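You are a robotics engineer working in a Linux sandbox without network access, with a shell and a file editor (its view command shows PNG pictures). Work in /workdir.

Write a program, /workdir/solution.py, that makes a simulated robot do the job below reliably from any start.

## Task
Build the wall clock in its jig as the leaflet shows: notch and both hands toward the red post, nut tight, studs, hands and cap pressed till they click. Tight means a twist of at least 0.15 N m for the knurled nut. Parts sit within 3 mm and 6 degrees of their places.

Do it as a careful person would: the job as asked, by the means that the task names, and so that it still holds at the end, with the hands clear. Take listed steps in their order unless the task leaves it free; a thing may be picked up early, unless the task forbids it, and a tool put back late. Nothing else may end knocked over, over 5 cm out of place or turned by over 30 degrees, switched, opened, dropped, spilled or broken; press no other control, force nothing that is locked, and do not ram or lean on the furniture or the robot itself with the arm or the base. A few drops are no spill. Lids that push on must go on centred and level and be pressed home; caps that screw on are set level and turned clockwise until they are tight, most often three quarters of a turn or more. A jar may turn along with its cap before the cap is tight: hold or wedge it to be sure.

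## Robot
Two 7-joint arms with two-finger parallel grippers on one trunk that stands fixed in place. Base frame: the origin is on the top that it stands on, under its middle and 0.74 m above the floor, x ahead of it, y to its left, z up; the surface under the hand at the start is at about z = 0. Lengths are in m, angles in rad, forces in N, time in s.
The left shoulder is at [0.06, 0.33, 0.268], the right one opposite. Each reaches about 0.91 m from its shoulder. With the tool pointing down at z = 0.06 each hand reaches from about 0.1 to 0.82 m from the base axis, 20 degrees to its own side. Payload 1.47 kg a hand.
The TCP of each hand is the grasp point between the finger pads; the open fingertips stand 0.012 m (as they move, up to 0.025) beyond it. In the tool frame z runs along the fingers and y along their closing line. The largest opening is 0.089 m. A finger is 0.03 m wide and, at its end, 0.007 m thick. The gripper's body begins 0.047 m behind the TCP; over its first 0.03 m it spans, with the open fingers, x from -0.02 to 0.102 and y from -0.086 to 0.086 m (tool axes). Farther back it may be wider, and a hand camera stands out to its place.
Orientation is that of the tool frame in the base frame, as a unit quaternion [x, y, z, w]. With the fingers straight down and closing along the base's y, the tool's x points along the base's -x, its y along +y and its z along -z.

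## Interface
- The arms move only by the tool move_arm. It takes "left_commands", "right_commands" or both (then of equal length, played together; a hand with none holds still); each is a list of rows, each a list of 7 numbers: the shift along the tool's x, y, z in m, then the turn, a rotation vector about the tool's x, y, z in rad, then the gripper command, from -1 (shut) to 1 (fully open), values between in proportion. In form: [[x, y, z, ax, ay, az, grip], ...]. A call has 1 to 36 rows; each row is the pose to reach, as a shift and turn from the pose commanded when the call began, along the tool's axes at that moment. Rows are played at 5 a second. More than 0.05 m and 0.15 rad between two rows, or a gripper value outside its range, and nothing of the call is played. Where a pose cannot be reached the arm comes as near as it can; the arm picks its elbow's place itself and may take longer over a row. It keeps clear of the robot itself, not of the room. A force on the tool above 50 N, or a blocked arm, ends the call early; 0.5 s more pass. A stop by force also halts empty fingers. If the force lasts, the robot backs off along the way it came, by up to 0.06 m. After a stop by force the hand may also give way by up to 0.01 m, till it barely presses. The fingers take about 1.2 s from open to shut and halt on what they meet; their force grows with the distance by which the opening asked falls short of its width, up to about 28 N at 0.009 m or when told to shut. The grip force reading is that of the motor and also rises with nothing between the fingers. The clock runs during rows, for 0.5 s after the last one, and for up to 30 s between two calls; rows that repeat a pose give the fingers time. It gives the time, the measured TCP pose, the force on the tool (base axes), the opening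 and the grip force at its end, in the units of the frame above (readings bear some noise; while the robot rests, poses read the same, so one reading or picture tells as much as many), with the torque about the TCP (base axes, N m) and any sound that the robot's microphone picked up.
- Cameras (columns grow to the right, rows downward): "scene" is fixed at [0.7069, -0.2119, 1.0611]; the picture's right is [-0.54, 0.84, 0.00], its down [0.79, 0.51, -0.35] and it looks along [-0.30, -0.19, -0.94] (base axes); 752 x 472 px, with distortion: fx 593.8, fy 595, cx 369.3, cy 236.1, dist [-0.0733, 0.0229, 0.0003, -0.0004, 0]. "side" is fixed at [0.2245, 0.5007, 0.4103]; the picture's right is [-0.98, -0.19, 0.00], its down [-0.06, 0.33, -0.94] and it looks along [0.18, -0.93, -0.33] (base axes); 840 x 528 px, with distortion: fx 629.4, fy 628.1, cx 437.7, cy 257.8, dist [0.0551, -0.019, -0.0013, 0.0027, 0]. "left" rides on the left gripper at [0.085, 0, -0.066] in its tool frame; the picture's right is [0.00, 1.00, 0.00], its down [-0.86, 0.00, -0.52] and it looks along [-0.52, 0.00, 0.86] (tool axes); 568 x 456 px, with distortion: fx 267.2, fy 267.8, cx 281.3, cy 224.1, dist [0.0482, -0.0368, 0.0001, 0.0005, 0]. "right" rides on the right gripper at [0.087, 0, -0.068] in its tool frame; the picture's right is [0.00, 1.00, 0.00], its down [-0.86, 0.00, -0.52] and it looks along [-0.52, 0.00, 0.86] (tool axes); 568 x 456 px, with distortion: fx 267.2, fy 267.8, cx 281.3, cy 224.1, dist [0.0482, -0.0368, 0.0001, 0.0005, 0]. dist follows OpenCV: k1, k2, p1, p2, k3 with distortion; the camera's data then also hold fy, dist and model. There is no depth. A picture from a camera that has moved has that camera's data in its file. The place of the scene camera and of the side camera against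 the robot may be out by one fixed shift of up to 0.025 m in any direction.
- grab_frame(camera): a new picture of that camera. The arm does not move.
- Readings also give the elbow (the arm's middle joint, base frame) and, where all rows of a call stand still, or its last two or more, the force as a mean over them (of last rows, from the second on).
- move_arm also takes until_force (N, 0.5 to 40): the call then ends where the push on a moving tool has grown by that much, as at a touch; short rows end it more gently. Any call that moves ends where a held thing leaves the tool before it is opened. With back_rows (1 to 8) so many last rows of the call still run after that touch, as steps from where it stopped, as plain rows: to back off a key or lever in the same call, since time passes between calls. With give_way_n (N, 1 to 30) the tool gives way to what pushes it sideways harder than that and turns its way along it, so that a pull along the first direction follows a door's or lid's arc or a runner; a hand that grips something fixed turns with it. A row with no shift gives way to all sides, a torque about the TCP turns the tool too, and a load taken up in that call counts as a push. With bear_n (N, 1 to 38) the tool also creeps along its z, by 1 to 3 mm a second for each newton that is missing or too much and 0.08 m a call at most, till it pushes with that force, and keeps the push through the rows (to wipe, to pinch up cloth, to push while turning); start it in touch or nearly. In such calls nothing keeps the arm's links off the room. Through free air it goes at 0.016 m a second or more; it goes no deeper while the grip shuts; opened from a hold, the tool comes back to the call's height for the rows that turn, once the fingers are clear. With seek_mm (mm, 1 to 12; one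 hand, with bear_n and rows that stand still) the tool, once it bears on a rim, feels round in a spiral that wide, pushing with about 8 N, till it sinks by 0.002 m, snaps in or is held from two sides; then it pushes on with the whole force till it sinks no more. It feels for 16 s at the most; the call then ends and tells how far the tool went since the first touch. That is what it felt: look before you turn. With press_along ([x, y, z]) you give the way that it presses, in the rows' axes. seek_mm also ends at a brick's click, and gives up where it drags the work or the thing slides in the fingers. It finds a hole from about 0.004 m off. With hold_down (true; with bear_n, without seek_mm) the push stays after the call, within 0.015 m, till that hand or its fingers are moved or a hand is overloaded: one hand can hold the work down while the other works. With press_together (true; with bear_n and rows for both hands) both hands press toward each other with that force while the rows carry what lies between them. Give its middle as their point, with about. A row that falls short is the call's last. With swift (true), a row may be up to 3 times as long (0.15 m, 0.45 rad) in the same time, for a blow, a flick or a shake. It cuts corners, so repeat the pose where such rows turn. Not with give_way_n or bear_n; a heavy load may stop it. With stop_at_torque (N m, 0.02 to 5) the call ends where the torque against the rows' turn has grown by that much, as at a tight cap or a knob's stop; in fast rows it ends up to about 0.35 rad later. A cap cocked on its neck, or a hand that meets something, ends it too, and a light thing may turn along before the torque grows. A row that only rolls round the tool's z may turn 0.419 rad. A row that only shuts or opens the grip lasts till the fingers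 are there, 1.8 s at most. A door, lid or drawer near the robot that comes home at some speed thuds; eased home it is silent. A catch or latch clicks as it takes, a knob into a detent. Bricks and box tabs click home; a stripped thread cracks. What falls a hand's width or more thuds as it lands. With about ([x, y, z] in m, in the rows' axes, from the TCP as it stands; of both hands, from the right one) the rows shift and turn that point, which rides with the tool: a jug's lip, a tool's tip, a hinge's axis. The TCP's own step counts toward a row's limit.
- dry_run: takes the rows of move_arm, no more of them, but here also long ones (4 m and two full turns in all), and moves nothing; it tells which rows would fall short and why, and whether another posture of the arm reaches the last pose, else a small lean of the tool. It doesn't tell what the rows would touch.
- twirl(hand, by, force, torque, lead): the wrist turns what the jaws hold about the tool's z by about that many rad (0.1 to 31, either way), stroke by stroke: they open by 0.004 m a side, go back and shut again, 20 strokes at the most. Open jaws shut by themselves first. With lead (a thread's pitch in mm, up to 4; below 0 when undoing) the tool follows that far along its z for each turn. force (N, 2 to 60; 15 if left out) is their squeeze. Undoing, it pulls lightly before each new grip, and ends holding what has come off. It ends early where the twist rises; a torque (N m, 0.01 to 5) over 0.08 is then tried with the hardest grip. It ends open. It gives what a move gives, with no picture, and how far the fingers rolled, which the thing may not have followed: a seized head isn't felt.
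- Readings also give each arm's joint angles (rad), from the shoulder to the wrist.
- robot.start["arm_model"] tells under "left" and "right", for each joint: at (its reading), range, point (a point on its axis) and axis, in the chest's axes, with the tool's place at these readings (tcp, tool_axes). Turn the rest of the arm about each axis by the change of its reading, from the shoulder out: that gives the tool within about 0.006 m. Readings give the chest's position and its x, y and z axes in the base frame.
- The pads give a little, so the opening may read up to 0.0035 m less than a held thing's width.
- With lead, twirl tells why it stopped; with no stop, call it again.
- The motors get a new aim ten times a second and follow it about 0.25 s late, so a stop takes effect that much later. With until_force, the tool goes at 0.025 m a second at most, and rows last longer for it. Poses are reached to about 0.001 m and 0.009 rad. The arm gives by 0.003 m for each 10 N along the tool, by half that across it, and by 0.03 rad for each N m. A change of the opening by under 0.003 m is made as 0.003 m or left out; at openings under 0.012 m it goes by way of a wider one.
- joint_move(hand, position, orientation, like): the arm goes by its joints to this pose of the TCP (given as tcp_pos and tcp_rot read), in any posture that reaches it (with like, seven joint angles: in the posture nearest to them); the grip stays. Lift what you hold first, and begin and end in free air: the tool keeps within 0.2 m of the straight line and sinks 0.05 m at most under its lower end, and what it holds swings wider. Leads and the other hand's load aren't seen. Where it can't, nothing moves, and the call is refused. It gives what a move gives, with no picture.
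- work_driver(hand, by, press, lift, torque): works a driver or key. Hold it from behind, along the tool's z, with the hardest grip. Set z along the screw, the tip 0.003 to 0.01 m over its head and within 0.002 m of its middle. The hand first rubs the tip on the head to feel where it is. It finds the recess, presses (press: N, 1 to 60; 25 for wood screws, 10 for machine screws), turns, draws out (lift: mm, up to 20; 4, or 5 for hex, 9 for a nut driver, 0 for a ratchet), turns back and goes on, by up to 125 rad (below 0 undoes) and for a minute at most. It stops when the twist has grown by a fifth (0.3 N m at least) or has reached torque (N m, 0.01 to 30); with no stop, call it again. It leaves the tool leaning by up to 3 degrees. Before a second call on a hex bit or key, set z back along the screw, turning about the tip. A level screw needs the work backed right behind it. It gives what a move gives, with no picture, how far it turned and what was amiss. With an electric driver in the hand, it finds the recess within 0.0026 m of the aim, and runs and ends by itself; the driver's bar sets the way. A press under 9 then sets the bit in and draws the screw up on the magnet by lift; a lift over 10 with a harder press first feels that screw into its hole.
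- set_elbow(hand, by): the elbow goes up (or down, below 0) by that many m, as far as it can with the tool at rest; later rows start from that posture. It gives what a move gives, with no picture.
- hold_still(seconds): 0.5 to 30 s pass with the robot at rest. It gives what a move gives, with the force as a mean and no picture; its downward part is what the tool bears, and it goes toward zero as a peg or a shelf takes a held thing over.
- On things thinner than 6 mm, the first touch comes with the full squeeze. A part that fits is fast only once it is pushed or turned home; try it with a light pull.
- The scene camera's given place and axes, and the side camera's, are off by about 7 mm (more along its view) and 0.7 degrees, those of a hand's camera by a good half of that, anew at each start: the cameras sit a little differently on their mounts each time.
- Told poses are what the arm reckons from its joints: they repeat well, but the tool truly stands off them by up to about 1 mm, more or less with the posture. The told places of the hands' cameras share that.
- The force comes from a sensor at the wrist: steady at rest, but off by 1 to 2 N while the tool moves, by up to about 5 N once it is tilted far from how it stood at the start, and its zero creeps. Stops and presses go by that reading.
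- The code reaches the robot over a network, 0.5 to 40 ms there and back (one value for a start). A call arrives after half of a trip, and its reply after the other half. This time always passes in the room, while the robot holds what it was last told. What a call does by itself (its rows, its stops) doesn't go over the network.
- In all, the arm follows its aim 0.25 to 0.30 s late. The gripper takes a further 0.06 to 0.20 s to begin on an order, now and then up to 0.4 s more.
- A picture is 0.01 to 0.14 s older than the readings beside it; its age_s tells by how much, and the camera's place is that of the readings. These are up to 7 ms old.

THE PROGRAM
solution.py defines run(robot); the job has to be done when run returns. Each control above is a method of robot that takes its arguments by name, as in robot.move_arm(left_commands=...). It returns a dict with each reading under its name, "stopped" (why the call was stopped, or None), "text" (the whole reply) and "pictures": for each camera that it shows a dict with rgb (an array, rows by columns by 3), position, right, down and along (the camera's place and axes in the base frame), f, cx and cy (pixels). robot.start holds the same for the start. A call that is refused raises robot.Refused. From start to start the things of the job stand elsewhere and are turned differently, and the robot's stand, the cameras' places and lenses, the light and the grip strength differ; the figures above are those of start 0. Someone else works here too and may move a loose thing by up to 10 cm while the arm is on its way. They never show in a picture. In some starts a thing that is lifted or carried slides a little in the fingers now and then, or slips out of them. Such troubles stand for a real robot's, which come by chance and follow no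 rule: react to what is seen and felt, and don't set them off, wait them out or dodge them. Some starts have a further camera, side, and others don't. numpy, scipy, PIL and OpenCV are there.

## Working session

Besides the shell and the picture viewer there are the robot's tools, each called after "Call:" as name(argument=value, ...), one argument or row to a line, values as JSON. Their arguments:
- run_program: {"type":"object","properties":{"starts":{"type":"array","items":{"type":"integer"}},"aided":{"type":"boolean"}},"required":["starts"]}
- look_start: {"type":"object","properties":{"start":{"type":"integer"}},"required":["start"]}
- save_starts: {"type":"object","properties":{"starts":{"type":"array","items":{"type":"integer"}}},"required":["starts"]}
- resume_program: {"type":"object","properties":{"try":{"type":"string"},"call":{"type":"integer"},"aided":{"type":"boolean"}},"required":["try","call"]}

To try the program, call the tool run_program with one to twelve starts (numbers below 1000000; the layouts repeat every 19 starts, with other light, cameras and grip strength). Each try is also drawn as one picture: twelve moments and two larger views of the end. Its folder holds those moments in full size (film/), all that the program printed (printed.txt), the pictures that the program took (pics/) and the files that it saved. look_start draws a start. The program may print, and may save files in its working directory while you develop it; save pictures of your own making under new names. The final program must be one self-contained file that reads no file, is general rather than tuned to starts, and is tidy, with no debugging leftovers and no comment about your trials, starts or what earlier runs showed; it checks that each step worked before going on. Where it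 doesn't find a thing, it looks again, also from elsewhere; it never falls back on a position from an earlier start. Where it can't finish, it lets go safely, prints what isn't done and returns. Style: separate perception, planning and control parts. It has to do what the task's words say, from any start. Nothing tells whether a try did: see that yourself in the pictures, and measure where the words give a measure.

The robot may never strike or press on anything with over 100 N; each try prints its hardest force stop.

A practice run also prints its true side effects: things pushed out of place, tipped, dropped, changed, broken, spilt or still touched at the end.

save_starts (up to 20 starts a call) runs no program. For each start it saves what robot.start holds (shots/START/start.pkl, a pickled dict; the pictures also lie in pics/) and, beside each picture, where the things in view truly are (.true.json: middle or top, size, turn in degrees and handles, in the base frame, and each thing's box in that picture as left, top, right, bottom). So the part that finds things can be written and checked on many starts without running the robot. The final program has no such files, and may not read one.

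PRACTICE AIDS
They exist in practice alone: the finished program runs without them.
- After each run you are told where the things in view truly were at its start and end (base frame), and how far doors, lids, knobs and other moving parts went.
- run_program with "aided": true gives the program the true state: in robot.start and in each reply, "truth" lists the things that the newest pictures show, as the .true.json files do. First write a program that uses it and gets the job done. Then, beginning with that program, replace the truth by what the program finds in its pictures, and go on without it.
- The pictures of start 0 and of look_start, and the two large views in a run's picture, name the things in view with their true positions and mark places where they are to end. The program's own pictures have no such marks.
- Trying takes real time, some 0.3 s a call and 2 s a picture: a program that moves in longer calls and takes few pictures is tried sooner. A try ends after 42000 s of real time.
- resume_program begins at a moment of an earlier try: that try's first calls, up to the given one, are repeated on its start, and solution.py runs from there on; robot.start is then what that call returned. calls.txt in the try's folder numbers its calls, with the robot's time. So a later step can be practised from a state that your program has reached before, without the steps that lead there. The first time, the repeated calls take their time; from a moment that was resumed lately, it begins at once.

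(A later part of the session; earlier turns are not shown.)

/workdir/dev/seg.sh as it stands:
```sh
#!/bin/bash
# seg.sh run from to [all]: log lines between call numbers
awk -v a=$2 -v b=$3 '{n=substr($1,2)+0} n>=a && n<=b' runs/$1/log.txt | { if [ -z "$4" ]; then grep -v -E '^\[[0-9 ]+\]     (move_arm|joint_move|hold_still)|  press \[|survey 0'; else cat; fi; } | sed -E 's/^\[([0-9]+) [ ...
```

```bash
cd /workdir && cat src/47_scout.py
```

```text
class Scout:
    """Takes the hand camera where it is needed to find and measure things, and enters them on the bench's map."""

    def __init__(self, rig):
        self.rig, self.bench = rig, rig.bench
        self.missing = [STUD_BODY] * 4 + [NUT_BODY, CAP_BODY]  # loose parts that have yet to be found
        self.scene_mount, self.scene_quality = None, 0.45

    def calibrate(self):
        """Measures the jig and, with it, how the hand camera sits on its mount. Gives the views that it took."""
        rig, bench, views = self.rig, self.bench, []
        overview = rig.look_at(place(bench.jig, (0.02, 0, 0.11)), 0.24, elevations=(1.4, 1.2), name='over')
        if overview is not None:
            turns = np.radians(np.arange(-15, 16, 1.5))
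            bench.jig = search([overview], JIG_MARKS, (-0.07, -0.07), (0.07, 0.07), turns, bench.jig, 0.003)[0][1]
        first = yaw_of(rig.arm.pose)
        for quarter in range(4):
            azimuths = first + quarter * np.pi / 2 + np.array([0.0, -0.3, 0.3])
            target = place(bench.jig, (0.012, 0.012, 0.068)) + (0.045 - 0.03 * quarter) * heading(azimuths[0] + np.pi / 2)
            views.append(rig.look_at(target, 0.19, azimuths, (1.3, 1.05) if quarter % 2 else (0.95, 1.2), name='jig'))
        views = [view for view in views if view is not None]
        if len(views) >= 3:
            guess = best_turn(views, jig_outline(), bench.jig, np.radians(np.arange(-21, 22, 3)), 27, jig_solids)
            if self.adopt_calibration(*calibrate(views, guess)):
                return views
        raise Trouble("the jig could not be measured")

    def adopt_calibration(self, mount, jig, support):
        log('calib', mm(mount[:3, 3]), np.degrees(turn_of(mount)), mm(jig[:3, 3]), np.degrees(yaw_of(jig)), support)  #DBG
        if support > 0.7:
            self.rig.mount, self.bench.jig, self.bench.shaft = mount, jig, jig
        return support > 0.7

    def survey(self, views=(), low=Bench.AREA_LOW, high=Bench.AREA_HIGH, sweep=0):
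        """Adds views from above until the open spots of a part of the work area have been seen twice.

        Each later sweep looks from other sides and from lower down."""
        bench, rig, views = self.bench, self.rig, list(views)
        solids = rig.screens() + ([leaflet_solid(bench.jig @ flat_pose(0.25, 0))] if bench.leaflet is None else [])
        spots = bench.surface(0.025, low, high, sweep == 2).reshape(-1, 3) + 0.012 * Z
        spots = spots[distance_to(solids, spots) > 0.005]
        targets = [np.linspace(start + 0.13, end - 0.13, int((end - start) / 0.18) + 1) for start, end in zip(low, high)]
        poses = [viewpoint(place(bench.jig, target), 0.3 - 0.04 * min(sweep, 1), azimuth + 0.4 * sweep, (1.4, 1.05, 0.8)[sweep % 3])
                 for azimuth in np.arange(6) * np.pi / 3 for target in lattice(*targets, 0.0)]
        poses = [pose for pose, cost in zip(poses, rig.rate([[pose] for pose in poses], 0.015)[0]) if cost < 1.8]

        def covered(view):
            return view.sees(spots, solids, 0.004) & (np.linalg.norm(spots - view.eye, axis=1) < 0.42)

        example = views[0] if views else rig.view()
        covers = [covered(example.moved_to(pose)) for pose in poses]
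        seen = sum(covered(view) * 1 for view in views) + np.zeros(len(spots))
        for _ in range(10):
            gains = np.array([np.mean(cover * np.select([seen == 0, seen == 1], [1.0, 0.4])) for cover in covers])
            if gains.max(initial=0) < 0.02:
                break
            picks = np.argsort(-gains)[:8]
            index = rig.go([[poses[pick]] for pick in picks], 0.015, -4 * gains[picks] / gains.max(), roam=False)
            if index is not None:
                views.append(rig.view('survey'))
                seen += covers[picks[index]]
                log('survey', gains[picks[index]], np.mean(seen == 0), np.mean(seen == 1))  #DBG
            for pick in sorted(picks if index is None else picks[[index]], reverse=True):
                del poses[pick], covers[pick]
        return views

    def take_stock(self, views):
        """Finds the leaflet, the parts board, the face and the loose parts."""
        bench = self.bench
        for sweep in range(3):
            views = self.survey(views if sweep == 0 else (), sweep=sweep)
            if sweep == 0 and not self.adopt_calibration(*calibrate(views, bench.jig, (4, 0))):
                views = [view.remounted(self.rig.mount) for view in views]
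            if bench.leaflet is None:
                leaflet, support = find_leaflet(views, bench.jig, jig_solids(bench.jig))
                log('leaflet', mm(place(inverse(bench.jig), leaflet[:3, 3])), support)  #DBG
                bench.leaflet = leaflet if support > 0.3 else None
            if bench.board is None:
                self.enter_board(views)
            if bench.face is None:
                self.enter_face(views)
            if bench.board is not None and bench.face is not None:
                self.enter_items(views, bench.surface(0.002))
                if not self.missing or sweep > 0:
                    return
        raise Trouble("the parts board or the clock face was not found")

    def enter_board(self, views):
        bench = self.bench
        board, support = find_board(views, bench.jig, Bench.AREA_LOW, Bench.AREA_HIGH, jig_solids(bench.jig))
        log('board', mm(place(inverse(bench.jig), board[:3, 3])), support)  #DBG
        if support > 0.45 and bench.board is None:
            bench.board, bench.waiting = board, {part: board @ flat_pose(*part.slot, RIDGE_TOP) for part in BOARD_PARTS}
        elif support > 0.45:
            slab, shift = board_solids(bench.board)[0], board @ inverse(bench.board)
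            bench.waiting = {part: shift @ pose if slab.distance(pose[:3, 3]) < 0.01 else pose for part, pose in bench.waiting.items()}
            bench.board = board

    def enter_face(self, views):
        bench = self.bench
        face, support = find_face(views, bench.jig, Bench.AREA_LOW, Bench.AREA_HIGH, jig_solids(bench.jig))
        log('face', mm(place(inverse(bench.jig), face[:3, 3])), np.degrees(yaw_of(inverse(bench.jig) @ face)), support)  #DBG
        if support > 0.55:
            bench.face = face
            bench.stand = face[:2, 3] if bench.stand is None else bench.stand

    def enter_items(self, views, grid):
        items = find_items(views, grid, self.rig.screens(), self.missing, self.bench.loose)
        for item in items:
            self.bench.loose.append(item)
            self.missing.remove(item.body)
        log('missing', [body.name for body in self.missing])  #DBG
        return items

    def enter_part(self, views, grid, part):
        """Looks closely at the spots at which the views may show a flat part."""
        bench = self.bench
        solids = self.rig.screens(bench.board) + [item.ball for item in bench.loose]
        for guess in match_part(views, grid, solids, part)[:3]:
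            middle = place(guess, part.middle)
            views, corner = self.rig.look_twice(middle, 0.17, (1.25, 1.05), name='stray'), place(inverse(bench.jig), middle)[:2] - 0.06
            closer = match_part(views, bench.surface(0.001, corner, corner + 0.12, middle[2] < POST_TOP), solids, part)
            pose, support = locate_part(views, (closer + [guess])[0], self.rig.screens(), part)
            log('stray', part.name, mm(place(inverse(bench.jig), pose[:3, 3])), pose[:3, 2], support)  #DBG
            _tell(self.rig, part, pose)  #DBG
            if support > 0.55 and len(views) == 2:
                bench.waiting[part] = bench.resting(part, pose)
                return

    def look_for(self, thing, near=None):
        """Searches for a loose or a flat part, first round the point where it was last seen and then everywhere."""
        areas = [(Bench.AREA_LOW, Bench.AREA_HIGH, sweep) for sweep in range(3)]
        if near is not None:
            middle = place(inverse(self.bench.jig), near)[:2]
            areas = [(middle - 0.135, middle + 0.135, sweep) for sweep in range(3)] + areas
        count = self.missing.count(thing)
        for low, high, sweep in areas:
            views, grid = self.survey((), low, high, sweep), self.bench.surface(0.002, low, high, sweep == 2)
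            if isinstance(thing, Body):
                for item in self.enter_items(views, grid):
                    self.confirm(item)
            else:
                self.enter_part(views, grid, thing)
            if self.missing.count(thing) < count or thing in self.bench.waiting:
                return
        raise Trouble(f"a {thing.name} was not found")

    def track(self, part):
        """Finds a flat part that is not where it was: the whole board may have been moved, or the part alone."""
        last = self.bench.waiting[part][:3, 3]
        self.enter_board(self.survey())
        if np.linalg.norm(self.bench.waiting[part][:3, 3] - last) < 0.004:
            del self.bench.waiting[part]
            self.look_for(part, last)

    def confirm(self, item):
        """Measures a loose part from close by and tells whether it is there; if not, it counts as missing."""
        views = self.rig.look_twice(item.centre, 0.15, (1.1, 1.35, 0.8), name='inspect')
        if not views:
            return True
        level, solids = self.bench.level_under(item), self.rig.screens() + self.bench.neighbours(item)
        pose, mismatch = locate_body(views, item.body, item.centre, level, solids, item.pose)
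        if item.body is CAP_BODY and abs(pose[2, 2]) < 0.7:  # its hole shows only from the end
            azimuths = np.arctan2(pose[1, 2], pose[0, 2]) + np.add.outer((0, np.pi), (0, -0.3, 0.3)).ravel()
            views += filter(None, [self.rig.look_at(item.centre, 0.15, azimuths, (0.8,), name='inspect')])
            pose, mismatch = locate_cap(views, item.centre, level, solids)
        log('inspect', item.body.name, len(views), mm(place(pose, item.body.middle) - item.centre), pose[:3, 2], mismatch)  #DBG
        _tell(self.rig, item.body, pose)  #DBG
        if mismatch < MISMATCH_LIMIT:
            item.pose = pose
        else:
            self.bench.loose.remove(item)
            self.missing.append(item.body)
        return mismatch < MISMATCH_LIMIT

    def measure_face(self):
        """Measures the face on its stand from close by; if it is not where it was, searches for it."""
        bench = self.bench
        for sweep in range(3):
            views = self.rig.look_twice(bench.face[:3, 3] + 0.006 * Z, 0.21, (1.3, 1.1), name='face')
            solids = self.rig.screens(bench.face)
            disc, _ = best_fit(views, disc_outline(), [bench.face], (0.01, 0.01, 0.001, 1e-6, 1e-6, 1e-6), solids)
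            face, support = fit_face(views, turn_to_notch(views, disc, solids), solids)
            log('face', mm(place(inverse(bench.jig), face[:3, 3])), np.degrees(turn_of(inverse(bench.jig) @ face)), support)  #DBG
            _tell(self.rig, 'face', face)  #DBG
            if support > 0.6:
                bench.face = flat_pose(*face[:2, 3], yaw_of(face), face[2, 3])
                return
            self.enter_face(self.survey(sweep=sweep))
        raise Trouble("the clock face was not found on its stand")

    def measure_dial(self, views):
        """Measures the face in the jig and tells the share of its edges that was found."""
        bench = self.bench
        guess = shifted(bench.face_seat, FACE_THICKNESS * Z) if bench.dial is None else bench.dial
        solids = bench.fittings + jig_solids(bench.jig)[3:5] + ([Ball(self.rig.load_pose[:3, 3], 0.013)] if self.rig.load else [])
        dial, support = fit_face(views, guess, solids, (0.002, 0.002, 0.002, 0.005, 0.005, 0.01), 4)
        log('dial', mm(place(inverse(bench.jig), dial[:3, 3])), np.degrees(turn_of(inverse(bench.jig) @ dial)), support)  #DBG
        return dial, support

    def sight_shaft(self, stack):
        """Measures the shaft, on which the parts stand as high as `stack`, and gives the views that it took."""
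        bench = self.bench
        views = self.rig.look_twice(bench.shaft[:3, 3] + (SHAFT_TIP + 0.003) * Z, 0.135, (1.0, 1.2, 0.85), name='shaft')
        if stack < SHAFT_TIP - 0.008:
            shaft, support = locate_shaft(views, bench.shaft, stack, [])
            log('shaft', mm(place(inverse(bench.jig), shaft[:3, 3])), support, len(views))  #DBG
            if support > 0.5 and len(views) == 2 and np.linalg.norm((shaft - bench.jig)[:2, 3]) < 0.003:
                bench.shaft = flat_pose(*shaft[:2, 3], yaw_of(bench.jig))
        return views

    def measure_seated(self, part):
        """How a part on the shaft lies relative to its seat, and the share of its edges that was found."""
        views, seat = self.sight_shaft(part.seat + part.height + 0.001), self.bench.seat(part)
        spreads = (0.001, 0.001, 0.002, 1e-6, *((0.05, 0.08) if part.blade else (1e-6, 1e-6)))
        pose, support = fit_outline(views, part_outline(part), seat, jig_solids(self.bench.shaft)[3:4], spreads, 4)
        log('seated', part.name, mm(place(inverse(seat), pose[:3, 3])), np.degrees(turn_of(inverse(seat) @ pose)), support)  #DBG
        _tell(self.rig, part, seat)  #DBG
        return inverse(seat) @ pose, support

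    def align_scene_camera(self):
        """Corrects the fixed camera's place by the jig, if it now sees the jig better than before."""
        view, jig = View(self.rig.arm.picture("scene")), self.bench.jig
        _snap(self.rig, 'scene')  #DBG
        solids = jig_solids(jig) + self.rig.arm_solids()
        seen, support = fit_outline([view], jig_outline(), jig, solids, (0.02, 0.02, 0.015, 1e-6, 1e-6, 0.015), 24)
        quality = support * np.mean(view.sees(place(jig, ring(0.06, POST_TOP)), self.rig.arm_solids()))
        log('scene', mm((seen - jig)[:3, 3]), np.degrees(yaw_of(inverse(jig) @ seen)), support, quality)  #DBG
        if quality > self.scene_quality:
            self.scene_mount, self.scene_quality = inverse(view.told) @ jig @ inverse(seen) @ view.told, quality

    def sight_held_face(self):
        """Corrects the face's pose in the fingers if the fixed camera shows that it has slid."""
        rig = self.rig
        if self.scene_mount is None:
            return
        rig.arm.wait(0.5)
        view, expected = View(rig.arm.picture("scene"), self.scene_mount), rig.load_pose @ make_pose(FACE_THICKNESS * Z)
        _snap(self.rig, 'heldface')  #DBG
        face, support = fit_face([view], expected, rig.arm_solids(), (0.005, 0.005, 1e-6, 1e-6, 1e-6, 0.05), 6)
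        slide = inverse(expected) @ face
        log('held face', mm(slide[:3, 3]), np.degrees(yaw_of(slide)), support, 'at', mm(place(inverse(self.bench.jig), face[:3, 3])))  #DBG
        _tell(self.rig, 'face', expected)  #DBG
        if support > 0.6 and np.linalg.norm(slide[:2, 3]) + 0.1 * abs(yaw_of(slide)) > 0.002:
            rig.load.held = rig.load.held @ slide

    def sight_held_hand(self):
        """Corrects the turn of a clock hand in the fingers, and tells whether its blade showed clearly."""
        rig, view = self.rig, self.rig.view('held')
        part, expected, spreads = rig.load.thing, rig.load_pose, (0.002, 0.0005, 0.001, 0.01, 0.03, 0.03)
        fits = [fit_outline([view], part_outline(part), expected @ flat_pose(0, 0, turn), (), spreads, 3, margin=0.0)
                for turn in np.radians(np.arange(-15, 16, 3))]
        pose, support = max(fits, key=lambda fit: fit[1])
        log('in hand', part.name, np.degrees(turn_of(inverse(expected) @ pose)), np.round([fit[1] for fit in fits], 2))  #DBG
        _tell(rig, part, expected)  #DBG
        clear = support > max(0.6, min(fit[1] for fit in fits) + 0.15)
        if clear:
            rig.load.held = rig.load.held @ flat_pose(0, 0, yaw_of(inverse(expected) @ pose))
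        return clear

    def sees_stud(self, index):
        """Whether a stud stands in this hole; where one view leaves doubt, it looks again from another side."""
        head, pose = Body("head", STUD_BODY.pieces[:1]), shifted(self.bench.hole(index), 0.001 * Z)
        azimuths, seen = ALL_ROUND, False
        for _ in range(3):
            view = self.rig.look_at(place(pose, head.middle), 0.14, azimuths, (1.1, 1.3), name='stud')
            if view is None:
                break
            patch = Patch(view, head, place(pose, head.middle), [])
            if patch.usable:
                fitted, mismatch = fit_body([patch], head, pose, (0.0003, 0.0003, 0.0005, 0.02, 0.02))
                log('stud', index, mm((fitted - pose)[:3, 3]), mismatch)  #DBG
                _tell(self.rig, STUD_BODY, pose)  #DBG
                if mismatch < 0.15 and patch.yellowness > 0.55 and np.linalg.norm((fitted - pose)[:3, 3]) < 0.0035:
                    return True
                seen = True
            azimuths = other_sides(view, pose[:3, 3])
        return not seen
```

```bash
cd /workdir && ls runs/039_start31/*.pkl | awk -F/ '{print $3}' | awk -F_ '$1>=834 && $1<=900' | tr '\n' ' '; cat src/22_silhouettes.py; cat dev/pk.py
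```

```text
0834_shaft.pkl 0837_inspect.pkl 0840_inspect.pkl 0843_inspect.pkl 0848_aside.pkl 0851_hover.pkl 0871_inspect.pkl 0874_inspect.pkl 0877_inspect.pkl 0879_v.pkl 0882_survey.pkl 0885_survey.pkl 0888_survey.pkl 0891_inspect.pkl 0894_inspect.pkl 0897_inspect.pkl 0900_inspect.pkl # ----------------------------------------------------------------------------------------------------------------------
# Fitting the silhouettes of the small loose parts
# ----------------------------------------------------------------------------------------------------------------------

MISMATCH_LIMIT = 0.2


def yellowness(image):
    """Near 1 on brass, about 0.35 on wood and near 0 on grey, whatever the shade."""
    return 1 - (image[..., 2] + 3) / (image[..., 1] * 0.6 + image[..., 0] * 0.4 + 6)


class Patch:
    """The pixels round a loose part in one view, with the share of each that looks like the part."""

    def __init__(self, view, body, centre, solids):
        self.view = view
        self.scale = scale = view.scale(centre) / (unit(centre - view.eye) @ view.pose[:3, 2]) ** 0.5
        reach = (body.reach + 0.006) * scale
        middle = np.round(view.project(centre))
        steps = np.arange(-int(reach), int(reach) + 1)
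        pixels = middle + np.stack(np.meshgrid(steps, steps), -1).reshape(-1, 2)
        pixels = pixels[np.linalg.norm(pixels - middle, axis=1) < reach]
        front = view.eye + view.rays(pixels) * (np.linalg.norm(centre - view.eye) - body.reach)
        self.pixels = pixels[view.sees(front, solids, 0.001, 0.001)]
        self.usable = len(self.pixels) > 0.5 * len(pixels)
        if not self.usable:
            return
        colours = sample(cv2.GaussianBlur(view.image, (0, 0), 0.5), self.pixels)
        distance = np.linalg.norm(self.pixels - middle, axis=1) / scale
        around, within = distance > body.reach + 0.002, distance < 0.8 * body.reach
        if around.sum() < 20 or within.sum() < 12:
            self.usable = False
            return
        value = yellowness(colours)
        ground = np.percentile(value[around], 70)
        self.yellowness = np.percentile(value[within], 75)
        self.share = np.clip((value - ground) / max(self.yellowness - ground, 0.1) * 1.3 - 0.15, 0, 1)
        glint = colours[:, 1] > 1.12 * np.percentile(colours[around, 1], 90)
        self.weights = np.where(glint & (self.share < 0.6), 0.05, 1.0)

    def depth_in(self, body, pose):
        """How far each pixel lies inside the body's silhouette; below 0 outside."""
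        depth = np.full(len(self.pixels), -np.inf)
        for piece in body.pieces:
            hull = cv2.convexHull(self.view.project(place(pose, body.rings(piece))).astype("f"))[:, 0].astype(float)
            inward = unit((np.roll(hull, -1, 0) - hull)[:, ::-1] * (-1, 1) + 1e-9)
            depth = np.maximum(depth, (self.pixels @ inward.T - (hull * inward).sum(1)).min(1))
        return depth

    def errors(self, body, pose, softness):
        return (0.5 + 0.5 * np.tanh(self.depth_in(body, pose) / softness) - self.share) * self.weights

    def mismatch(self, body, pose):
        """The pixels in and next to the silhouette that contradict it, as a share of its area."""
        depth = self.depth_in(body, pose)
        wrong = np.maximum(np.abs(self.errors(body, pose, 1.0)) - 0.25, 0) / 0.75
        area = (depth > 0).sum()
        return float(wrong[depth > -5].sum() / area) if area > 0.25 * (body.reach * self.scale) ** 2 else 1.0


def fit_body(patches, body, guess, spreads=(0.004, 0.004, 0.004, 0.4, 0.4), steps=(2.5, 1.5, 1.0, 1.0, 1.0)):
    """The pose near the guess at which a body's silhouette fits the patches, and the mismatch that is left.

    `spreads` tells how far it may shift along the base's axes and tilt about its own."""
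    spreads, values = np.array(spreads, float), np.zeros(5)
    nudges = np.array([1e-4, 1e-4, 1e-4, 0.01, 0.01]) / spreads

    def pose_for(trial):
        change = trial * spreads
        return shifted(guess @ turned(np.eye(4), body.middle, (*change[3:], 0)), change[:3])

    for softness in steps:
        def errors(trial):
            return np.concatenate([patch.errors(body, pose_for(trial), softness) for patch in patches]) / 0.6

        error = errors(values)
        slope = np.stack([(errors(values + nudge * axis) - error) / nudge for nudge, axis in zip(nudges, np.eye(5))], 1)
        values -= 1.3 * np.linalg.solve(slope.T @ slope + 1.3 * np.eye(5), slope.T @ error + values)
    pose = pose_for(values)
    return pose, float(np.mean([patch.mismatch(body, pose) for patch in patches]))


def axis_pose(body, middle, axis):
    """The pose that puts a body's middle at a point and its z along an axis."""
    axis = unit(axis)
    across = unit(np.cross(Z, axis)) if abs(axis[2]) < 0.9999 else Y
    return make_pose(middle, np.array([np.cross(across, axis), across, axis]).T) @ make_pose(-body.middle)


def rest_poses(body, centre, level, propped=False):
    """The ways in which a body can rest on a level, each with the freedom left to it. A stud may be propped on its pin."""
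    turns = np.arange(12) * np.pi / 6
    standing, lying = (0.004, 0.004, 0.0007, 0.01, 0.01), (0.004, 0.004, 0.0007, 0.4, 0.01)
    if propped:
        ways = [(heading(turn) + 0.81 * Z, lying) for turn in turns]
    elif body is STUD_BODY:
        ways = [(-Z, standing)] + [(heading(turn) - 0.035 * Z, lying) for turn in turns]
    else:
        ways = [(Z, standing)]
    for axis, freedom in ways:
        pose = axis_pose(body, centre, axis)
        yield shifted(pose, (level - body.underside(pose)) * Z), freedom


def fit_cap(views, guess, solids):
    """The cap's pose near the guess, and the mismatch. Its lower parts lie in shade, so only what faces up is fitted."""
    outline = Outline(0.0012)
    if abs(guess[2, 2]) > 0.7:
        outline.circle((0, 0), CAP.radius - 0.00045, CAP.height - 0.0005)
        guess, spreads = axis_pose(CAP_BODY, place(guess, CAP_BODY.middle), Z), (0.004, 0.004, 0.0007, 1e-6, 1e-6, 1e-6)
    else:
        outline.column((0, 0), CAP.radius - 0.0002, 0.001, CAP.height - 0.001)
        arch = [(CAP.radius - 0.0002) * heading(angle) for angle in np.pi + np.linspace(-1.0, 1.0, 6)]
        for start, end in zip(arch, arch[1:]):
            outline.line(start + 0.0004 * Z, end + 0.0004 * Z).line(end + (CAP.height - 0.0004) * Z, start + (CAP.height - 0.0004) * Z)
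        guess, spreads = axis_pose(CAP_BODY, place(guess, CAP_BODY.middle), guess[:3, 2]), (0.0002, 0.004, 0.004, 0.2, 1e-6, 1e-6)
    pose, support = fit_outline(views, outline, guess, solids, spreads, 9, lambda view: 2 * view.image[..., 2], (3, 2, 1.5))
    return pose, 0.48 * (1 - support)


def hole_sign(views, pose):
    """Above 0 as far as the views show the cap's hole at the foot of this pose, below 0 if at its top."""
    signs = [0.0]
    for view, (end, way) in itertools.product(views, ((0.0, -1), (CAP.height, 1))):
        face = pose @ make_pose(end * Z)
        if way * unit(view.eye - face[:3, 3]) @ pose[:3, 2] > 0.35:
            spot, around = (sample(view.image[..., 1], view.project(place(face, points)))
                            for points in ([(0, 0, 0), *ring(0.0006, 0), *ring(0.0012, 0)], ring(0.0032, 0)))
            signs.append(-way * (0.85 - spot.min() / (np.percentile(around, 25) + 1)))
    _LOG['signs'] = signs  #DBG
    return sum(signs)


def locate_cap(views, centre, level, solids):
    """The cap may stand on either end or lie on its side."""
    pose, mismatch = fit_cap(views, flat_pose(*centre[:2], 0, level), solids)
    _LOG['standing'] = mismatch  #DBG
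    if mismatch > 0.06 and len(views) > 1:
        middle = place(pose, CAP_BODY.middle) * (1, 1, 0) + (level + CAP.radius) * Z
        lying = min((fit_cap(views, axis_pose(CAP_BODY, middle, heading(turn)), solids) for turn in np.arange(10) * np.pi / 10),
                    key=lambda fit: fit[1])
        _LOG['lying'] = lying[1]  #DBG
        if lying[1] < mismatch - 0.012:
            pose, mismatch = lying
    return axis_pose(CAP_BODY, place(pose, CAP_BODY.middle), pose[:3, 2] * (-1 if hole_sign(views, pose) < 0 else 1)), mismatch


def locate_body(views, body, centre, level, solids, before=None):
    """The pose of a loose part near a point on a level, and the mismatch that is left. `before` is its last known pose."""
    if body is CAP_BODY:
        return locate_cap(views, centre, level, solids)
    pose, _ = next(rest_poses(body, centre, level))
    for attempt in range(3):
        patches = [Patch(view, body, place(pose, body.middle), solids) for view in views]
        patches = [patch for patch in patches if patch.usable]
        if not patches:
            return pose, 1.0
        if attempt < 2:
            pose, _ = fit_body(patches, body, pose, (0.004, 0.004, 0.003 if len(patches) > 1 else 1e-4, 0.01, 0.01), (4, 3, 2))
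    _LOG['patches'] = patches  #DBG
    centre = place(pose, body.middle)

    def best(guesses):
        rough = sorted(((*fit_body(patches, body, *guess, (3.0, 2.0)), guess[1]) for guess in guesses), key=lambda fit: fit[1])
        return min((fit_body(patches, body, pose, freedom) for pose, _, freedom in rough[:3]), key=lambda fit: fit[1])

    pose, mismatch = best(rest_poses(body, centre, level))
    if body is STUD_BODY and len(patches) > 1:
        propped = best(rest_poses(body, centre, level, propped=True))
        _LOG['propped'] = (mismatch, propped[1])  #DBG
        if propped[1] < 0.82 * mismatch:
            pose, mismatch = propped
    if (mismatch > 0.06 or body is NUT_BODY) and len(patches) > 1:
        slants = (1.2, 0.0) if body is NUT_BODY else (-0.5, 0.5)
        leaning = [axis_pose(body, centre, heading(turn) + slant * Z) for turn in np.arange(8) * np.pi / 4 for slant in slants]
        leaning = [shifted(pose, (level - body.underside(pose)) * Z) for pose in leaning] + ([] if before is None else [before])
        askew = best((pose, (0.004, 0.004, 0.004, 0.4, 0.4)) for pose in leaning)
        _LOG['askew'] = askew  #DBG
        if askew[1] < 0.6 * mismatch - 0.005:
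            return askew
    return pose, mismatch


def relocate_item(views, item, solids):
    """The pose of a loose part in new views if it still lies about where it did, and the mismatch; None if unseen."""
    patches = [patch for patch in (Patch(view, item.body, item.centre, solids) for view in views) if patch.usable]
    if not patches:
        return None
    if item.body is CAP_BODY:
        pose, mismatch = fit_cap([patch.view for patch in patches], item.pose, solids)
        return axis_pose(CAP_BODY, place(pose, CAP_BODY.middle), pose[:3, 2] * np.sign(pose[:3, 2] @ item.axis)), mismatch
    lying = item.body is STUD_BODY and abs(item.axis[2]) < 0.9
    return fit_body(patches, item.body, item.pose, (0.001, 0.001, 0.0005, 0.1 if lying else 0.01, 0.01))


import sys, pickle, cv2, numpy as np
# pk.py out cols scale [crop=x0,y0,x1,y1] files.pkl
a=sys.argv[1:]; out,cols,sc=a[0],int(a[1]),float(a[2]); a=a[3:]; crop=None
if a[0].startswith('crop='): crop=[int(x) for x in a[0][5:].split(',')]; a=a[1:]
ims=[]
for f in a:
    im=pickle.load(open(f,'rb'))['pic']['rgb'][:,:,::-1].copy() if f.endswith('pkl') else cv2.imread(f)
    if crop: im=im[crop[1]:crop[3],crop[0]:crop[2]]
    im=(255*(im/255.)**0.75).astype(np.uint8)
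    im=cv2.resize(im,None,fx=sc,fy=sc,interpolation=cv2.INTER_CUBIC if sc>1 else cv2.INTER_AREA)
    cv2.putText(im,f.split('/')[-1][:-4],(2,12),0,0.45,(0,255,0),1); ims.append(im)
h=max(i.shape[0] for i in ims); w=max(i.shape[1] for i in ims)
ims=[cv2.copyMakeBorder(i,0,h-i.shape[0],0,w-i.shape[1],cv2.BORDER_CONSTANT) for i in ims]
while len(ims)%cols: ims.append(np.zeros_like(ims[0]))
cv2.imwrite('/workdir/view/'+out+'.png',np.vstack([np.hstack(ims[i:i+cols]) for i in range(0,len(ims),cols)]))
```

```bash
cd /workdir/runs/039_start31 && python3 ../../dev/pk.py c1 5 2.0 crop=210,150,350,300 0837_inspect.pkl 0840_inspect.pkl 0843_inspect.pkl 0848_aside.pkl 0851_hover.pkl 0871_inspect.pkl 0874_inspect.pkl 0877_inspect.pkl 0891_inspect.pkl 0894_inspect.pkl; grep -E "found|board" log.txt | head -20 | cut -c1-140; cat ../../dev/dv.py | head -40
```

```text
[51 76 56] board [   0.   -259.74    0.  ] 0.7369491525423729
[51 76 60] found nut [ 295.62 -382.96    4.65] [-0.0277 -0.0033  0.9996] 0.02831311405001816
[51 76 61] found stud [ 447.87 -279.44    7.1 ] [-0.8982 -0.4383 -0.0329] 0.05797283005040521
[51 76 63] found stud [ 263.57 -361.4     6.71] [ 0.9953 -0.0932 -0.0261] 0.0340482432274667
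[51 76 64] found stud [ 173.07 -107.21    7.28] [-0.9479  0.3166 -0.0366] 0.02835746542415372
[51 76 66] found stud [186.33 -66.96   7.63] [ 0.4643  0.885  -0.0352] 0.04769329911817737
[51 76 67] found cap [ 292.45 -110.22   20.51] [0. 0. 1.] 0.0
[307 453 413] refused it found no way there; nothing moved [-1.916 -0.6    1.375  2.602 -2.323 -0.86   1.95 ] [-1.0305 -0.2979  0.6873  2.43
[309 454 415] refused it found no way there; nothing moved [-1.456 -0.435  1.019  2.515 -1.761 -0.417  2.032] [-1.0305 -0.2979  0.6873  2.43
[458 824 987] refused it found no way there; nothing moved [-1.778 -0.7    1.264  2.705 -2.255 -0.916  1.984] [-1.0225 -0.1539  0.8838  2.33
[764 1260 1638] board [152.27  44.54  -0.  ] 0.2283609576427256
[802 1315 1675] refused it found no way there; nothing moved [-1.182 -0.702  1.241  2.672 -2.288 -0.937  0.103] [-0.6617 -0.3488  0.6202  2.
[804 1316 1677] refused it found no way there; nothing moved [-0.89  -0.504  0.909  2.569 -1.738 -0.459  0.648] [-0.6617 -0.3488  0.6202  2.
[805 1316 1677] refused it found no way there; nothing moved [-0.89  -0.504  0.909  2.569 -1.738 -0.459  0.648] [-0.7758 -0.4264  0.7646  2.
[888 1420 1784] found cap [337.62 -25.92   5.27] [0. 0. 1.] 0.04645161290322582
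[953 1498 1845] found cap [328.95 -24.4    6.53] [ 0.7263  0.6874 -0.    ] 0.07333333333333333
import sys, glob; sys.path.insert(0,'/workdir/dev')
import sol; from sol import *; import truth as tr
sol.log=log=lambda *a: None
def load(f,mount=np.eye(4)):
    d=pickle.load(open(f,'rb')); v=View(d['pic'],mount,d.get('tool'),d.get('w',0.089)); v.d=d; v.name=f.split('/')[-1][:-4]; return v
def views(run,pat,mount=np.eye(4)): return [load(f,mount) for f in sorted(glob.glob(f'/workdir/runs/{run}/*_{pat}.pkl'))]
def tjig(s):
    o,a=tr.jig(s); return flat_pose(o[0],o[1],a)
def draw(e,pose,camera=None,sc=3,pad=15,maxs=560):
    px=e.view.project(place(pose,e.points),camera); lo=np.maximum(px.min(0)-pad,0).astype(int); hi=np.minimum(px.max(0)+pad,e.view.size).astype(int)
    sc=min(sc,maxs/(hi-lo).max())
    im=(255*(e.view.image[lo[1]:hi[1],lo[0]:hi[0],::-1]/255)**0.75).astype(np.uint8); im=cv2.resize(im,None,fx=sc,fy=sc,interpolation=cv2.INTER_CUBIC)
    er=e.errors(pose,camera)
    for p,x,w in zip(px,er,e.weights):
        cv2.circle(im,tuple((((p-lo+.5)*sc-.5)*8).astype(int).tolist()),8,(0,255,0) if abs(x)<.8 and w>.2 else (255,0,255),-1,cv2.LINE_AA,3)
    return im
def mont(ims,cols,out='m'):
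    h=max(i.shape[0] for i in ims); w=max(i.shape[1] for i in ims)
    ims=[cv2.copyMakeBorder(i,0,h-i.shape[0],0,w-i.shape[1],cv2.BORDER_CONSTANT) for i in ims]
    while len(ims)%cols: ims.append(np.zeros_like(ims[0]))
    cv2.imwrite('/workdir/view/'+out+'.png',np.vstack([np.hstack(ims[i:i+cols]) for i in range(0,len(ims),cols)]))
def rect(v,T,xr,yr,res,grid=0.01,gain=1.0):
    xs=np.arange(xr[0],xr[1],res); ys=np.arange(yr[1],yr[0],-res)
    P=place(T,np.stack([*np.meshgrid(xs,ys),np.zeros((len(ys),len(xs)))],-1))
    im=np.mean([cv2.remap(w.image[:,:,::-1].copy(),w.project(P).astype(np.float32),None,cv2.INTER_CUBIC) for w in (v if isinstance(v,list) else [v])],0)
    im=(255*np.clip(im/255.*gain,0,1)**0.7).astype(np.uint8); ov=im.copy()
    for g in np.arange(np.ceil(xr[0]/grid),xr[1]/grid):
        c=int(round((g*grid-xr[0])/res)); cv2.line(ov,(c,0),(c,len(ys)),(255,255,0),1)
        if g%2==0: [cv2.putText(i,'%d'%round(g*grid*1e3),(c+1,10),0,0.35,(0,0,255),1) for i in (im,ov)]
    for g in np.arange(np.ceil(yr[0]/grid),yr[1]/grid):
        c=int(round((yr[1]-g*grid)/res)); cv2.line(ov,(0,c),(len(xs),c),(255,255,0),1)
        if g%2==0: [cv2.putText(i,'%d'%round(g*grid*1e3),(0,c-1),0,0.35,(0,0,255),1) for i in (im,ov)]
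    return cv2.addWeighted(im,0.8,ov,0.2,0)
def dims(items,make,d0,prior=0.001,slop=None,rounds=(3,2,1.5),solids=lambda p:[]):
    """items: list of (views,pose); make(d)->outline; fits d and one pose for each item"""
    keys=list(d0); d=dict(d0); poses=[p for v,p in items]; slop=np.array(slop or [.001,.001,.001,.002,.002,.02])
    for reach in rounds:
        o=make(d); sets=[]
        for k,(vs,_) in enumerate(items):
            for v in vs:
```

View /workdir/view/c1.png

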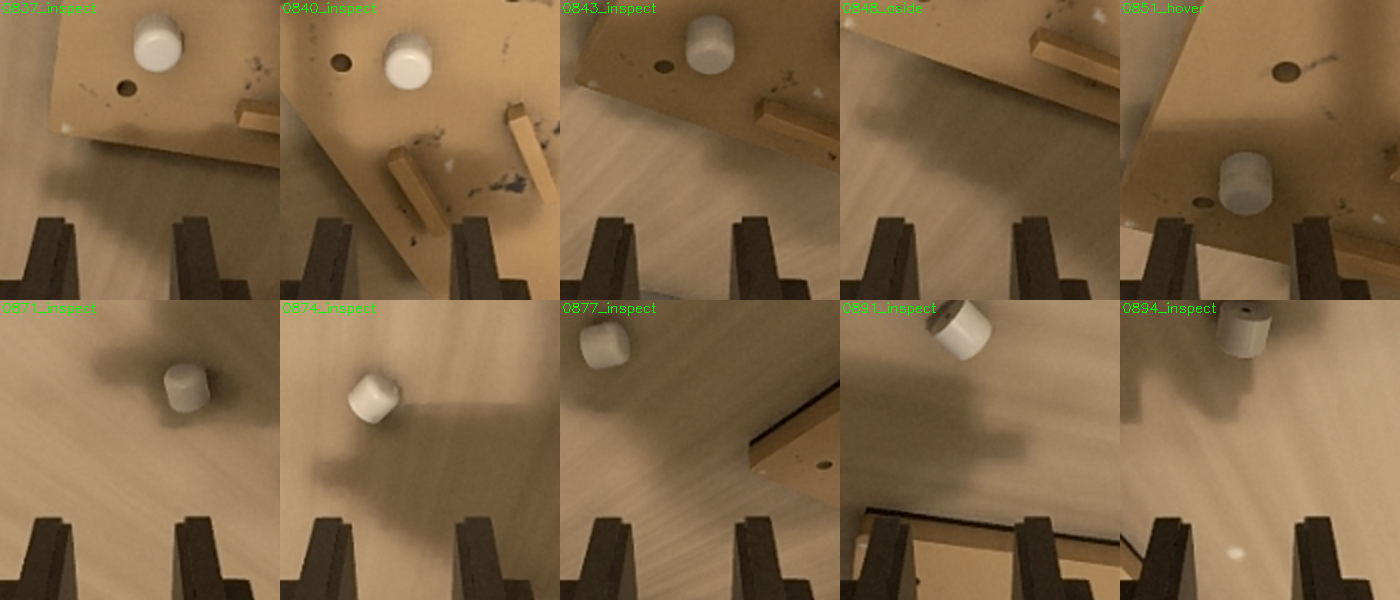

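```bash
cd /workdir && W=190 bash dev/seg.sh 039_start31 52 200 | grep -v refused | head -60; cat src/45_rig.py
```

```text
58 face [ 32.87 280.37 46.66] [-0.134 0.116 33.989] 0.894
58 TRUTH poured clock face tool [0. 1.5 0.7] jig [ 1. 1.1 -0.7] yaw 0 tilt 0 0 [0.04, 0.046]
58 pinch 205.0 -1 [0.135 0.246 0.263 inf inf]
65 inspect stud 2 [-0.2 -0.07 -1.2 ] [-0.905 -0.422 -0.034] 0.029
65 TRUTH hour stud tool [-0.7 0.7 0.1] jig [ 0.1 1. -0. ] yaw -94 tilt 92 92 [0.0, 0.012]
73 relocate [0.02 0.55 0.91] [ 0.176 -0.369 -0.113] 0.030
73 TRUTH hour stud tool [-0. 1.4 0.9] jig [ 0.5 1.4 -0.9] yaw -93 tilt 92 92 [0.0, 0.012]
76 take: touched True short 1.62
83 RAISED the fingers missed the stud
83 TROUBLE making room the fingers missed the stud
90 inspect stud 2 [ 1.33 -1.24 0.17] [-0.920 -0.388 -0.037] 0.029
90 TRUTH hour stud tool [-0.4 0.3 0.2] jig [ 0.1 0.5 -0.2] yaw -32 tilt 92 92 [-0.001, 0.013]
98 relocate [0.03 0.13 0.38] [-0.087 0.077 1.349] 0.054
98 TRUTH hour stud tool [-0.2 0.5 0.6] jig [ 0.2 0.5 -0.6] yaw -32 tilt 92 92 [-0.001, 0.013]
101 take: touched True short 3.02
102 RAISED the fingers met something above the stud
102 TROUBLE making room the fingers met something above the stud
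109 inspect stud 2 [ 0.03 -0.19 -0.05] [-0.915 -0.400 -0.050] 0.034
109 TRUTH hour stud tool [-0.3 0.1 0.2] jig [ 0. 0.4 -0.2] yaw -31 tilt 92 93 [-0.001, 0.013]
117 relocate [0. 0.47 0.84] [-0.001 0.026 -0.181] 0.049
117 TRUTH hour stud tool [0.2 0.7 1. ] jig [ 0.4 0.7 -1. ] yaw -31 tilt 92 93 [-0.001, 0.013]
119 take: touched True short -3.28
122 held [-1.19 -2.35 18.7 ] 14.0
130 STEP 2 measuring the shaft
136 shaft [ 0.22 0.04 -0.62] 0.880 2
136 STEP 3 the hanger
137 no path False
145 part hanger [-0.29 -0.06 0.75] -0.131 0.939 lean 0.0 cost 1.205e-08 0.030
145 TRUTH steel hanger tool [ 0.3 -1. 0.8] jig [-1. 0.3 -0.8] yaw 0 tilt 0 0 [0.022, 0.024]
146 scene [14.2 17.32 19.13] -0.282 0.887 0.887
149 take: touched False short 0.42
151 held [20.82 0.37 22.75] 19.9
153 LINK CLOSE 3.53 solid 5 ball 2 [ 0.73 -0.471 0.017 2.909 0.012 0.703 1.522]
157 TRUTH steel hanger tool [-0.9 0.7 1. ] jig [ 0.9 0.7 -1. ] yaw 0 tilt 0 0 [0.126, 0.128]
160 insert hanger offset [-0.15 0.01] -0.09 stop 66.37 True
168 shaft [ 0.25 0.07 -0.63] 0.837 2
168 seated hanger [ 0.1 -0.15 -0.12] [-0. -0.605 0.080] 0.940
168 TRUTH steel hanger tool [ 0.6 0.4 -0.2] jig [-0.2 0.7 0. ] yaw 0 tilt 0 0 [0.061, 0.063]
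168 STEP 4 the rubber washer
176 part rubber washer [-0.05 -0.2 1.44] -1.095e-12 0.896 lean 0.0 cost 2.903e-08 0.041
176 TRUTH rubber washer tool [0. 1. 0.9] jig [ 0.2 1. -0.9] yaw 0 tilt 0 0 [0.022, 0.025]
177 scene [14.22 17.33 19.2 ] -0.301 0.878 0.878
179 take: touched False short 0.12
181 held [ 0.01 -0.37 21.76] 18.9
187 TRUTH rubber washer tool [0.1 0.8 1.5] jig [ 0.5 0.6 -1.5] yaw 1 tilt 0 0 [0.126, 0.129]
190 insert rubber washer offset [ 0.2 -0.02] -0.04 stop 65.44 True
198 shaft [ 0.54 0.47 -1.19] 0.791 2
198 seated rubber washer [-0.19 -0.21 0.02] [0. 0. 0.] 0.736
198 TRUTH rubber washer tool [-0.1 1. 0.5] jig [ 0. 1. -0.5] yaw -28 tilt 0 0 [0.063, 0.066]
198 STEP 5 the clock face
class Rig:
    """The working arm with its camera and its load, moving among the things on the bench."""

    SIGHTING_OFFSETS = [(-0.05, 0, 0), (-0.03, 0.04, 0), (-0.03, -0.04, 0), (0, 0.045, 0), (0, -0.045, 0), (0, 0, -0.01)]

    def __init__(self, arm, bench):
        self.arm, self.bench = arm, bench
        self.mount = np.eye(4)
        self.load = None
        self.dropped = None  # what has slipped out, and where
        self.snaps_at_take = 0
        self.misses = []  # the grasps in which the fingers have failed to get a thing

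    @property
    def load_pose(self):
        return self.arm.pose @ self.load.held

    @property
    def has_taken(self):
        """Whether the last grasp has lifted its thing, even if that has since slipped out."""
        return self.load is not None or self.dropped is not None

    def balls(self, opening=None):
        balls = gripper_balls(self.arm.opening if opening is None else opening)
        return balls if self.load is None else np.r_[balls, self.load.balls()]

    def rate(self, chains, margin=0.004, opening=None, solids=None):
        """For each chain of poses, the cost of passing it, and the postures along it."""
        solids = self.bench.obstacles() if solids is None else solids
        if not len(chains):
            return np.zeros(0), []
        rated = self.arm.planner.postures(chains, self.balls(opening), solids, self.arm.posture, margin, 0.1 if self.load else 0.03)
        return np.array([cost for cost, _ in rated]), [postures for _, postures in rated]

    def travel(self, posture, pose, roam):
        """Goes through free air to a pose, in this posture, and tells whether it got there."""
        arm = self.arm
        for _ in range(2):
            route = arm.planner.path(arm.posture, posture, self.balls(), self.bench.obstacles(), bool(self.load), roam)
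            if route is None:
                log('no path', roam)  #DBG
                return False
            arrived = arm.follow(route, pose)
            self.check_load()
            if arm.reply["stopped"]:
                self.bench.surprises.append(Ball(arm.pose[:3, 3] + 0.05 * unit((pose - arm.pose)[:3, 3]), 0.03))
                raise Trouble("the arm ran into something")
            if arrived:
                return True
        return False

    def go(self, chains, margin=0.004, bias=0.0, opening=None, solids=None, roam=True):
        """Goes to the start of the best chain of poses that the arm can pass, and tells which it is, or None.

        It makes a detour only if it can't get to any of the best in a plain way."""
        costs, postures = self.rate(chains, margin, opening, solids)
        best = list(np.argsort(costs + bias)[:min(4, np.isfinite(costs).sum())])
        for roaming, index in list(itertools.product(sorted({False, roam}), best)):
            if index in best and self.travel(postures[index][0], chains[index][0], roaming):
                if len(chains[index]) == 1 or self.arm.can_pass(chains[index][1:]):
                    return index
                best.remove(index)
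        log('NO WAY', len(chains), np.isfinite(costs).sum())  #DBG
        return None

    def reach(self, chains, place_name, **options):
        index = self.go(chains, **options)
        if index is None:
            raise Trouble(f"the arm found no way to {place_name}")
        return index

    def rise(self, height):
        """Lifts the tool until the fingertips stand at least at this height."""
        missing = height - lowest_corner(self.arm.aim)
        if missing > 0.002:
            self.arm.shift(missing * Z, stride=0.02)

    # Looking

    def view(self, name='v'):
        self.arm.wait(0.5)
        view = View(self.arm.picture(), self.mount, self.arm.pose, self.arm.opening)
        _snap(self, name)  #DBG
        return view

    def arm_solids(self):
        """The whole arm as it stands, for the pictures of a fixed camera."""
        centres, radii = self.arm.kinematics.balls(self.arm.posture, gripper_balls(self.arm.opening)[-23:])
        return self.arm.planner.own_base + self.bench.other_arm + [Ball(*ball) for ball in zip(centres[0], radii)]

    def screens(self, but=None):
        """What may hide a thing from the hand camera."""
        return self.bench.room()[1:4] + self.bench.things(but) + self.bench.other_arm + self.arm.planner.own_base

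    def look_at(self, target, distance, azimuths=ALL_ROUND, elevations=(1.3,), name='v'):
        """A view of a target from one of these directions, earlier elevations preferred, or None."""
        screens = [solid for solid in self.screens() if solid.distance(target) > 0.0045]
        for farther, lower in ((0.0, 0.0), (0.05, 0.2), (0.1, 0.2)):
            options = [(viewpoint(target, distance + farther, azimuth, elevation - lower), 0.4 * rank)
                       for rank, elevation in enumerate(elevations) for azimuth in azimuths]
            options = [option for option in options if not hidden(screens, place(option[0], CAMERA_PLACE), target[None], 0.004)[0]]
            if self.go([[pose] for pose, _ in options], 0.008, np.array([bias for _, bias in options])) is not None:
                return self.view(name)
        return None

    def look_twice(self, target, distance, elevations, name='v'):
        """Views of a target from two sides, as far as the arm gets there."""
        first = self.look_at(target, distance, ALL_ROUND, elevations, name)
        if first is None:
            return []
        second = self.look_at(target, distance, other_sides(first, target), elevations, name)
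        return [first] if second is None else [first, second]

    # Taking and setting down

    def approach(self, grasps, but, margin, bias=0.0):
        """Brings the open hand over the best of the grasps. Gives its index and two views of the part, or None."""
        solids = self.bench.obstacles(but)
        costs = np.array([grasp.cost + 3 * sum(map(grasp.likeness, self.misses)) for grasp in grasps]) + bias
        for opening in {grasp.width + grasp.gap for grasp in grasps}:
            group = [index for index, grasp in enumerate(grasps) if grasp.width + grasp.gap == opening]
            costs[group] += self.rate([grasps[index].chain() for index in group], margin, opening, solids)[0]
        for index in np.argsort(costs)[:min(3, np.isfinite(costs).sum())]:
            grasp = grasps[index]
            self.arm.set_opening(grasp.width + grasp.gap)
            chains = [[grasp.back(0.025 + 0.03 * share) @ make_pose(share * np.array(offset)) for share in (1, 0.8, 0.6, 0.4, 0.2)]
                      + grasp.chain() for offset in self.SIGHTING_OFFSETS]
            if self.go(chains, margin, 0.3 * np.arange(len(chains)), grasp.width + grasp.gap, solids) is not None:
                aside = self.view('aside')
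                if not self.arm.move(grasp.back(0.025), until_force=6):
                    raise Trouble("the hand met something on its way to a part")
                return index, [aside, self.view('hover')]
        return None

    def take(self, grasp, thing, pose, squeeze=0.0):
        """Lowers the hand into a grasp, shuts it to the opening `squeeze` and lifts the thing that lies at the pose."""
        arm, way, surface = self.arm, grasp.way, grasp.spare is not None
        self.misses.append(grasp)
        arm.settle(grasp.back(0.015), -0.005 * way, 0.0004)
        short = 0.015
        for _ in range(2):
            touched = arm.touch((short + 0.005 * surface) * way, 2.5 if surface else 4, 0.002)
            short = (grasp.tool[:3, 3] - arm.pose[:3, 3]) @ way
            if short < 0.0025:
                break
        log('  take: touched', touched, 'short', mm(short))  #DBG
        if short > 0.0025:
            arm.move(grasp.back(0.04))
            raise Trouble(f"the fingers met something above the {thing.name}")
        if surface and (grasp.spare or not touched):
            arm.shift(-(grasp.spare if touched else 0.005) * way)
        for _ in range(3):
            arm.set_opening(squeeze)
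            if not arm.reply["stopped"]:
                break
            arm.set_opening(grasp.width + grasp.gap)
        arm.wait(0.5)
        origin, caught = arm.pose, -0.0035 < arm.opening - grasp.width < 0.0025
        if caught:
            arm.lost_load = False
            self.misses.pop()
            self.load, self.snaps_at_take = Load(thing, squared(inverse(origin) @ pose), arm.opening, origin), arm.snaps
            log('  held', mm((inverse(origin) @ pose)[:3, 3]), mm(arm.opening))  #DBG
        else:
            arm.set_opening(grasp.width + grasp.gap)
        arm.move(grasp.back(0.035), stride=0.012)
        if not caught:
            raise Trouble(f"the fingers missed the {thing.name}")
        self.check_load()

    def check_load(self):
        """Raises Trouble if what the hand held has left it, or has turned in it."""
        arm, load = self.arm, self.load
        if load is None or (arm.opening > load.width - 0.0017 and not arm.lost_load):
            return
        arm.wait(1.5)
        arm.lost_load = False
        if arm.opening > arm.asked_opening + 0.003:
            load.width = arm.opening
            raise Trouble(f"the {load.thing.name} turned in the fingers")
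        self.dropped, self.load = (load.thing, self.load_pose[:3, 3]), None
        raise Trouble(f"the {load.thing.name} slipped out of the fingers")

    def release(self, gap=0.008):
        width, self.load = self.load.width, None
        self.arm.set_opening(width + gap)
        self.arm.lost_load = False

    def set_down(self, tools, solids=None, bias=0.0):
        """Puts the load down with the tool at the best of these poses, and tells where it then lies."""
        chains = [[tool @ make_pose(-0.04 * Z), shifted(tool, 0.006 * Z)] for tool in tools]
        tool = tools[self.reach(chains, "a place to set its load down", margin=0.0, bias=bias, solids=solids)]
        self.arm.move(shifted(tool, 0.008 * Z), until_force=5)
        self.arm.touch(-0.011 * Z, 2.5)
        self.check_load()
        pose = self.load_pose
        self.release()
        self.arm.move(self.arm.aim @ make_pose(-0.04 * Z))
        return pose

    # Fitting

    def insert(self, seat, search, start, force=2.5, doubt=None, tries=9):
        """Lowers the load from the height `start` to its seat, trying offsets until it has passed all barriers.

        With `doubt` the tool feels round for the hole, unless the load is through by that much already."""
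        arm, offset = self.arm, np.zeros(3)
        for _ in range(tries):
            above = seat @ flat_pose(*offset, start - seat[2, 3])
            arm.settle(above @ inverse(self.load.held), 0.004 * Z, about=self.load.held[:3, 3])
            self.check_load()
            landed = inverse(seat) @ self.load_pose
            for _ in range(3):
                touched = arm.touch((seat[2, 3] - 0.002 - self.load_pose[2, 3]) * Z, force)
                height = self.load_pose[2, 3]
                if not touched or search.explains(height) or (search.is_through(height) and height < seat[2, 3] + 0.008):
                    break
            log('  insert', self.load.thing.name, 'offset', mm(landed[:2, 3]), round(np.degrees(yaw_of(landed)), 2), 'stop', mm(height), touched)  #DBG
            if doubt and not search.is_through(height + doubt):
                arm.seek()
                log('  seek', mm((inverse(seat) @ self.load_pose)[:2, 3]), mm(self.load_pose[2, 3]))  #DBG
            self.check_load()
            if search.is_through(self.load_pose[2, 3]) and np.linalg.norm((self.load_pose - seat)[:2, 3]) < 0.0045:
                return
            if 'peek' in _LOG: _LOG['peek']('stopped')  #DBG
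            offset = search.stopped((*landed[:2, 3], yaw_of(landed)), height)
            arm.shift((start - self.load_pose[2, 3]) * Z, stride=0.005)
        raise Trouble(f"the {self.load.thing.name} did not go on")

    def press_home(self, tools, opening, point, share):
        """Presses with the fingertips, which touch at each of these tool poses.

        The push acts on the line that lies by `share` of the way from the tool's axis to the point.
        Tells whether the fingers met anything."""
        arm, snaps = self.arm, self.arm.snaps
        arm.set_opening(opening)
        nearest = min(tools, key=lambda tool: np.linalg.norm(turn_of(inverse(tool) @ arm.aim)))
        step = inverse(nearest) @ arm.aim
        if np.linalg.norm(step[:2, 3]) > 0.005 or np.linalg.norm(turn_of(step)) > 0.3:
            chains = [[shifted(tool, 0.035 * Z), shifted(tool, 0.016 * Z)] for tool in tools]
            nearest = tools[self.reach(chains, "a part that is to be pressed", margin=0.001)]
        arm.settle(shifted(nearest, 0.014 * Z), 0.005 * Z, 0.0004)
        unloaded = arm.wrench
        for _ in range(2):
            touched = arm.touch((nearest[2, 3] - 0.004 - arm.aim[2, 3]) * Z, 2.5)
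            if not touched or arm.pose[2, 3] < nearest[2, 3] + 0.003:
                break
        log('  press from', mm(arm.pose[:3, 3] - nearest[:3, 3]), touched)  #DBG
        if touched:
            arm.press(unloaded, 0.006, share * place(inverse(nearest), point)[1])
        arm.move(shifted(nearest, 0.03 * Z))
        return touched or arm.snaps > snaps
```

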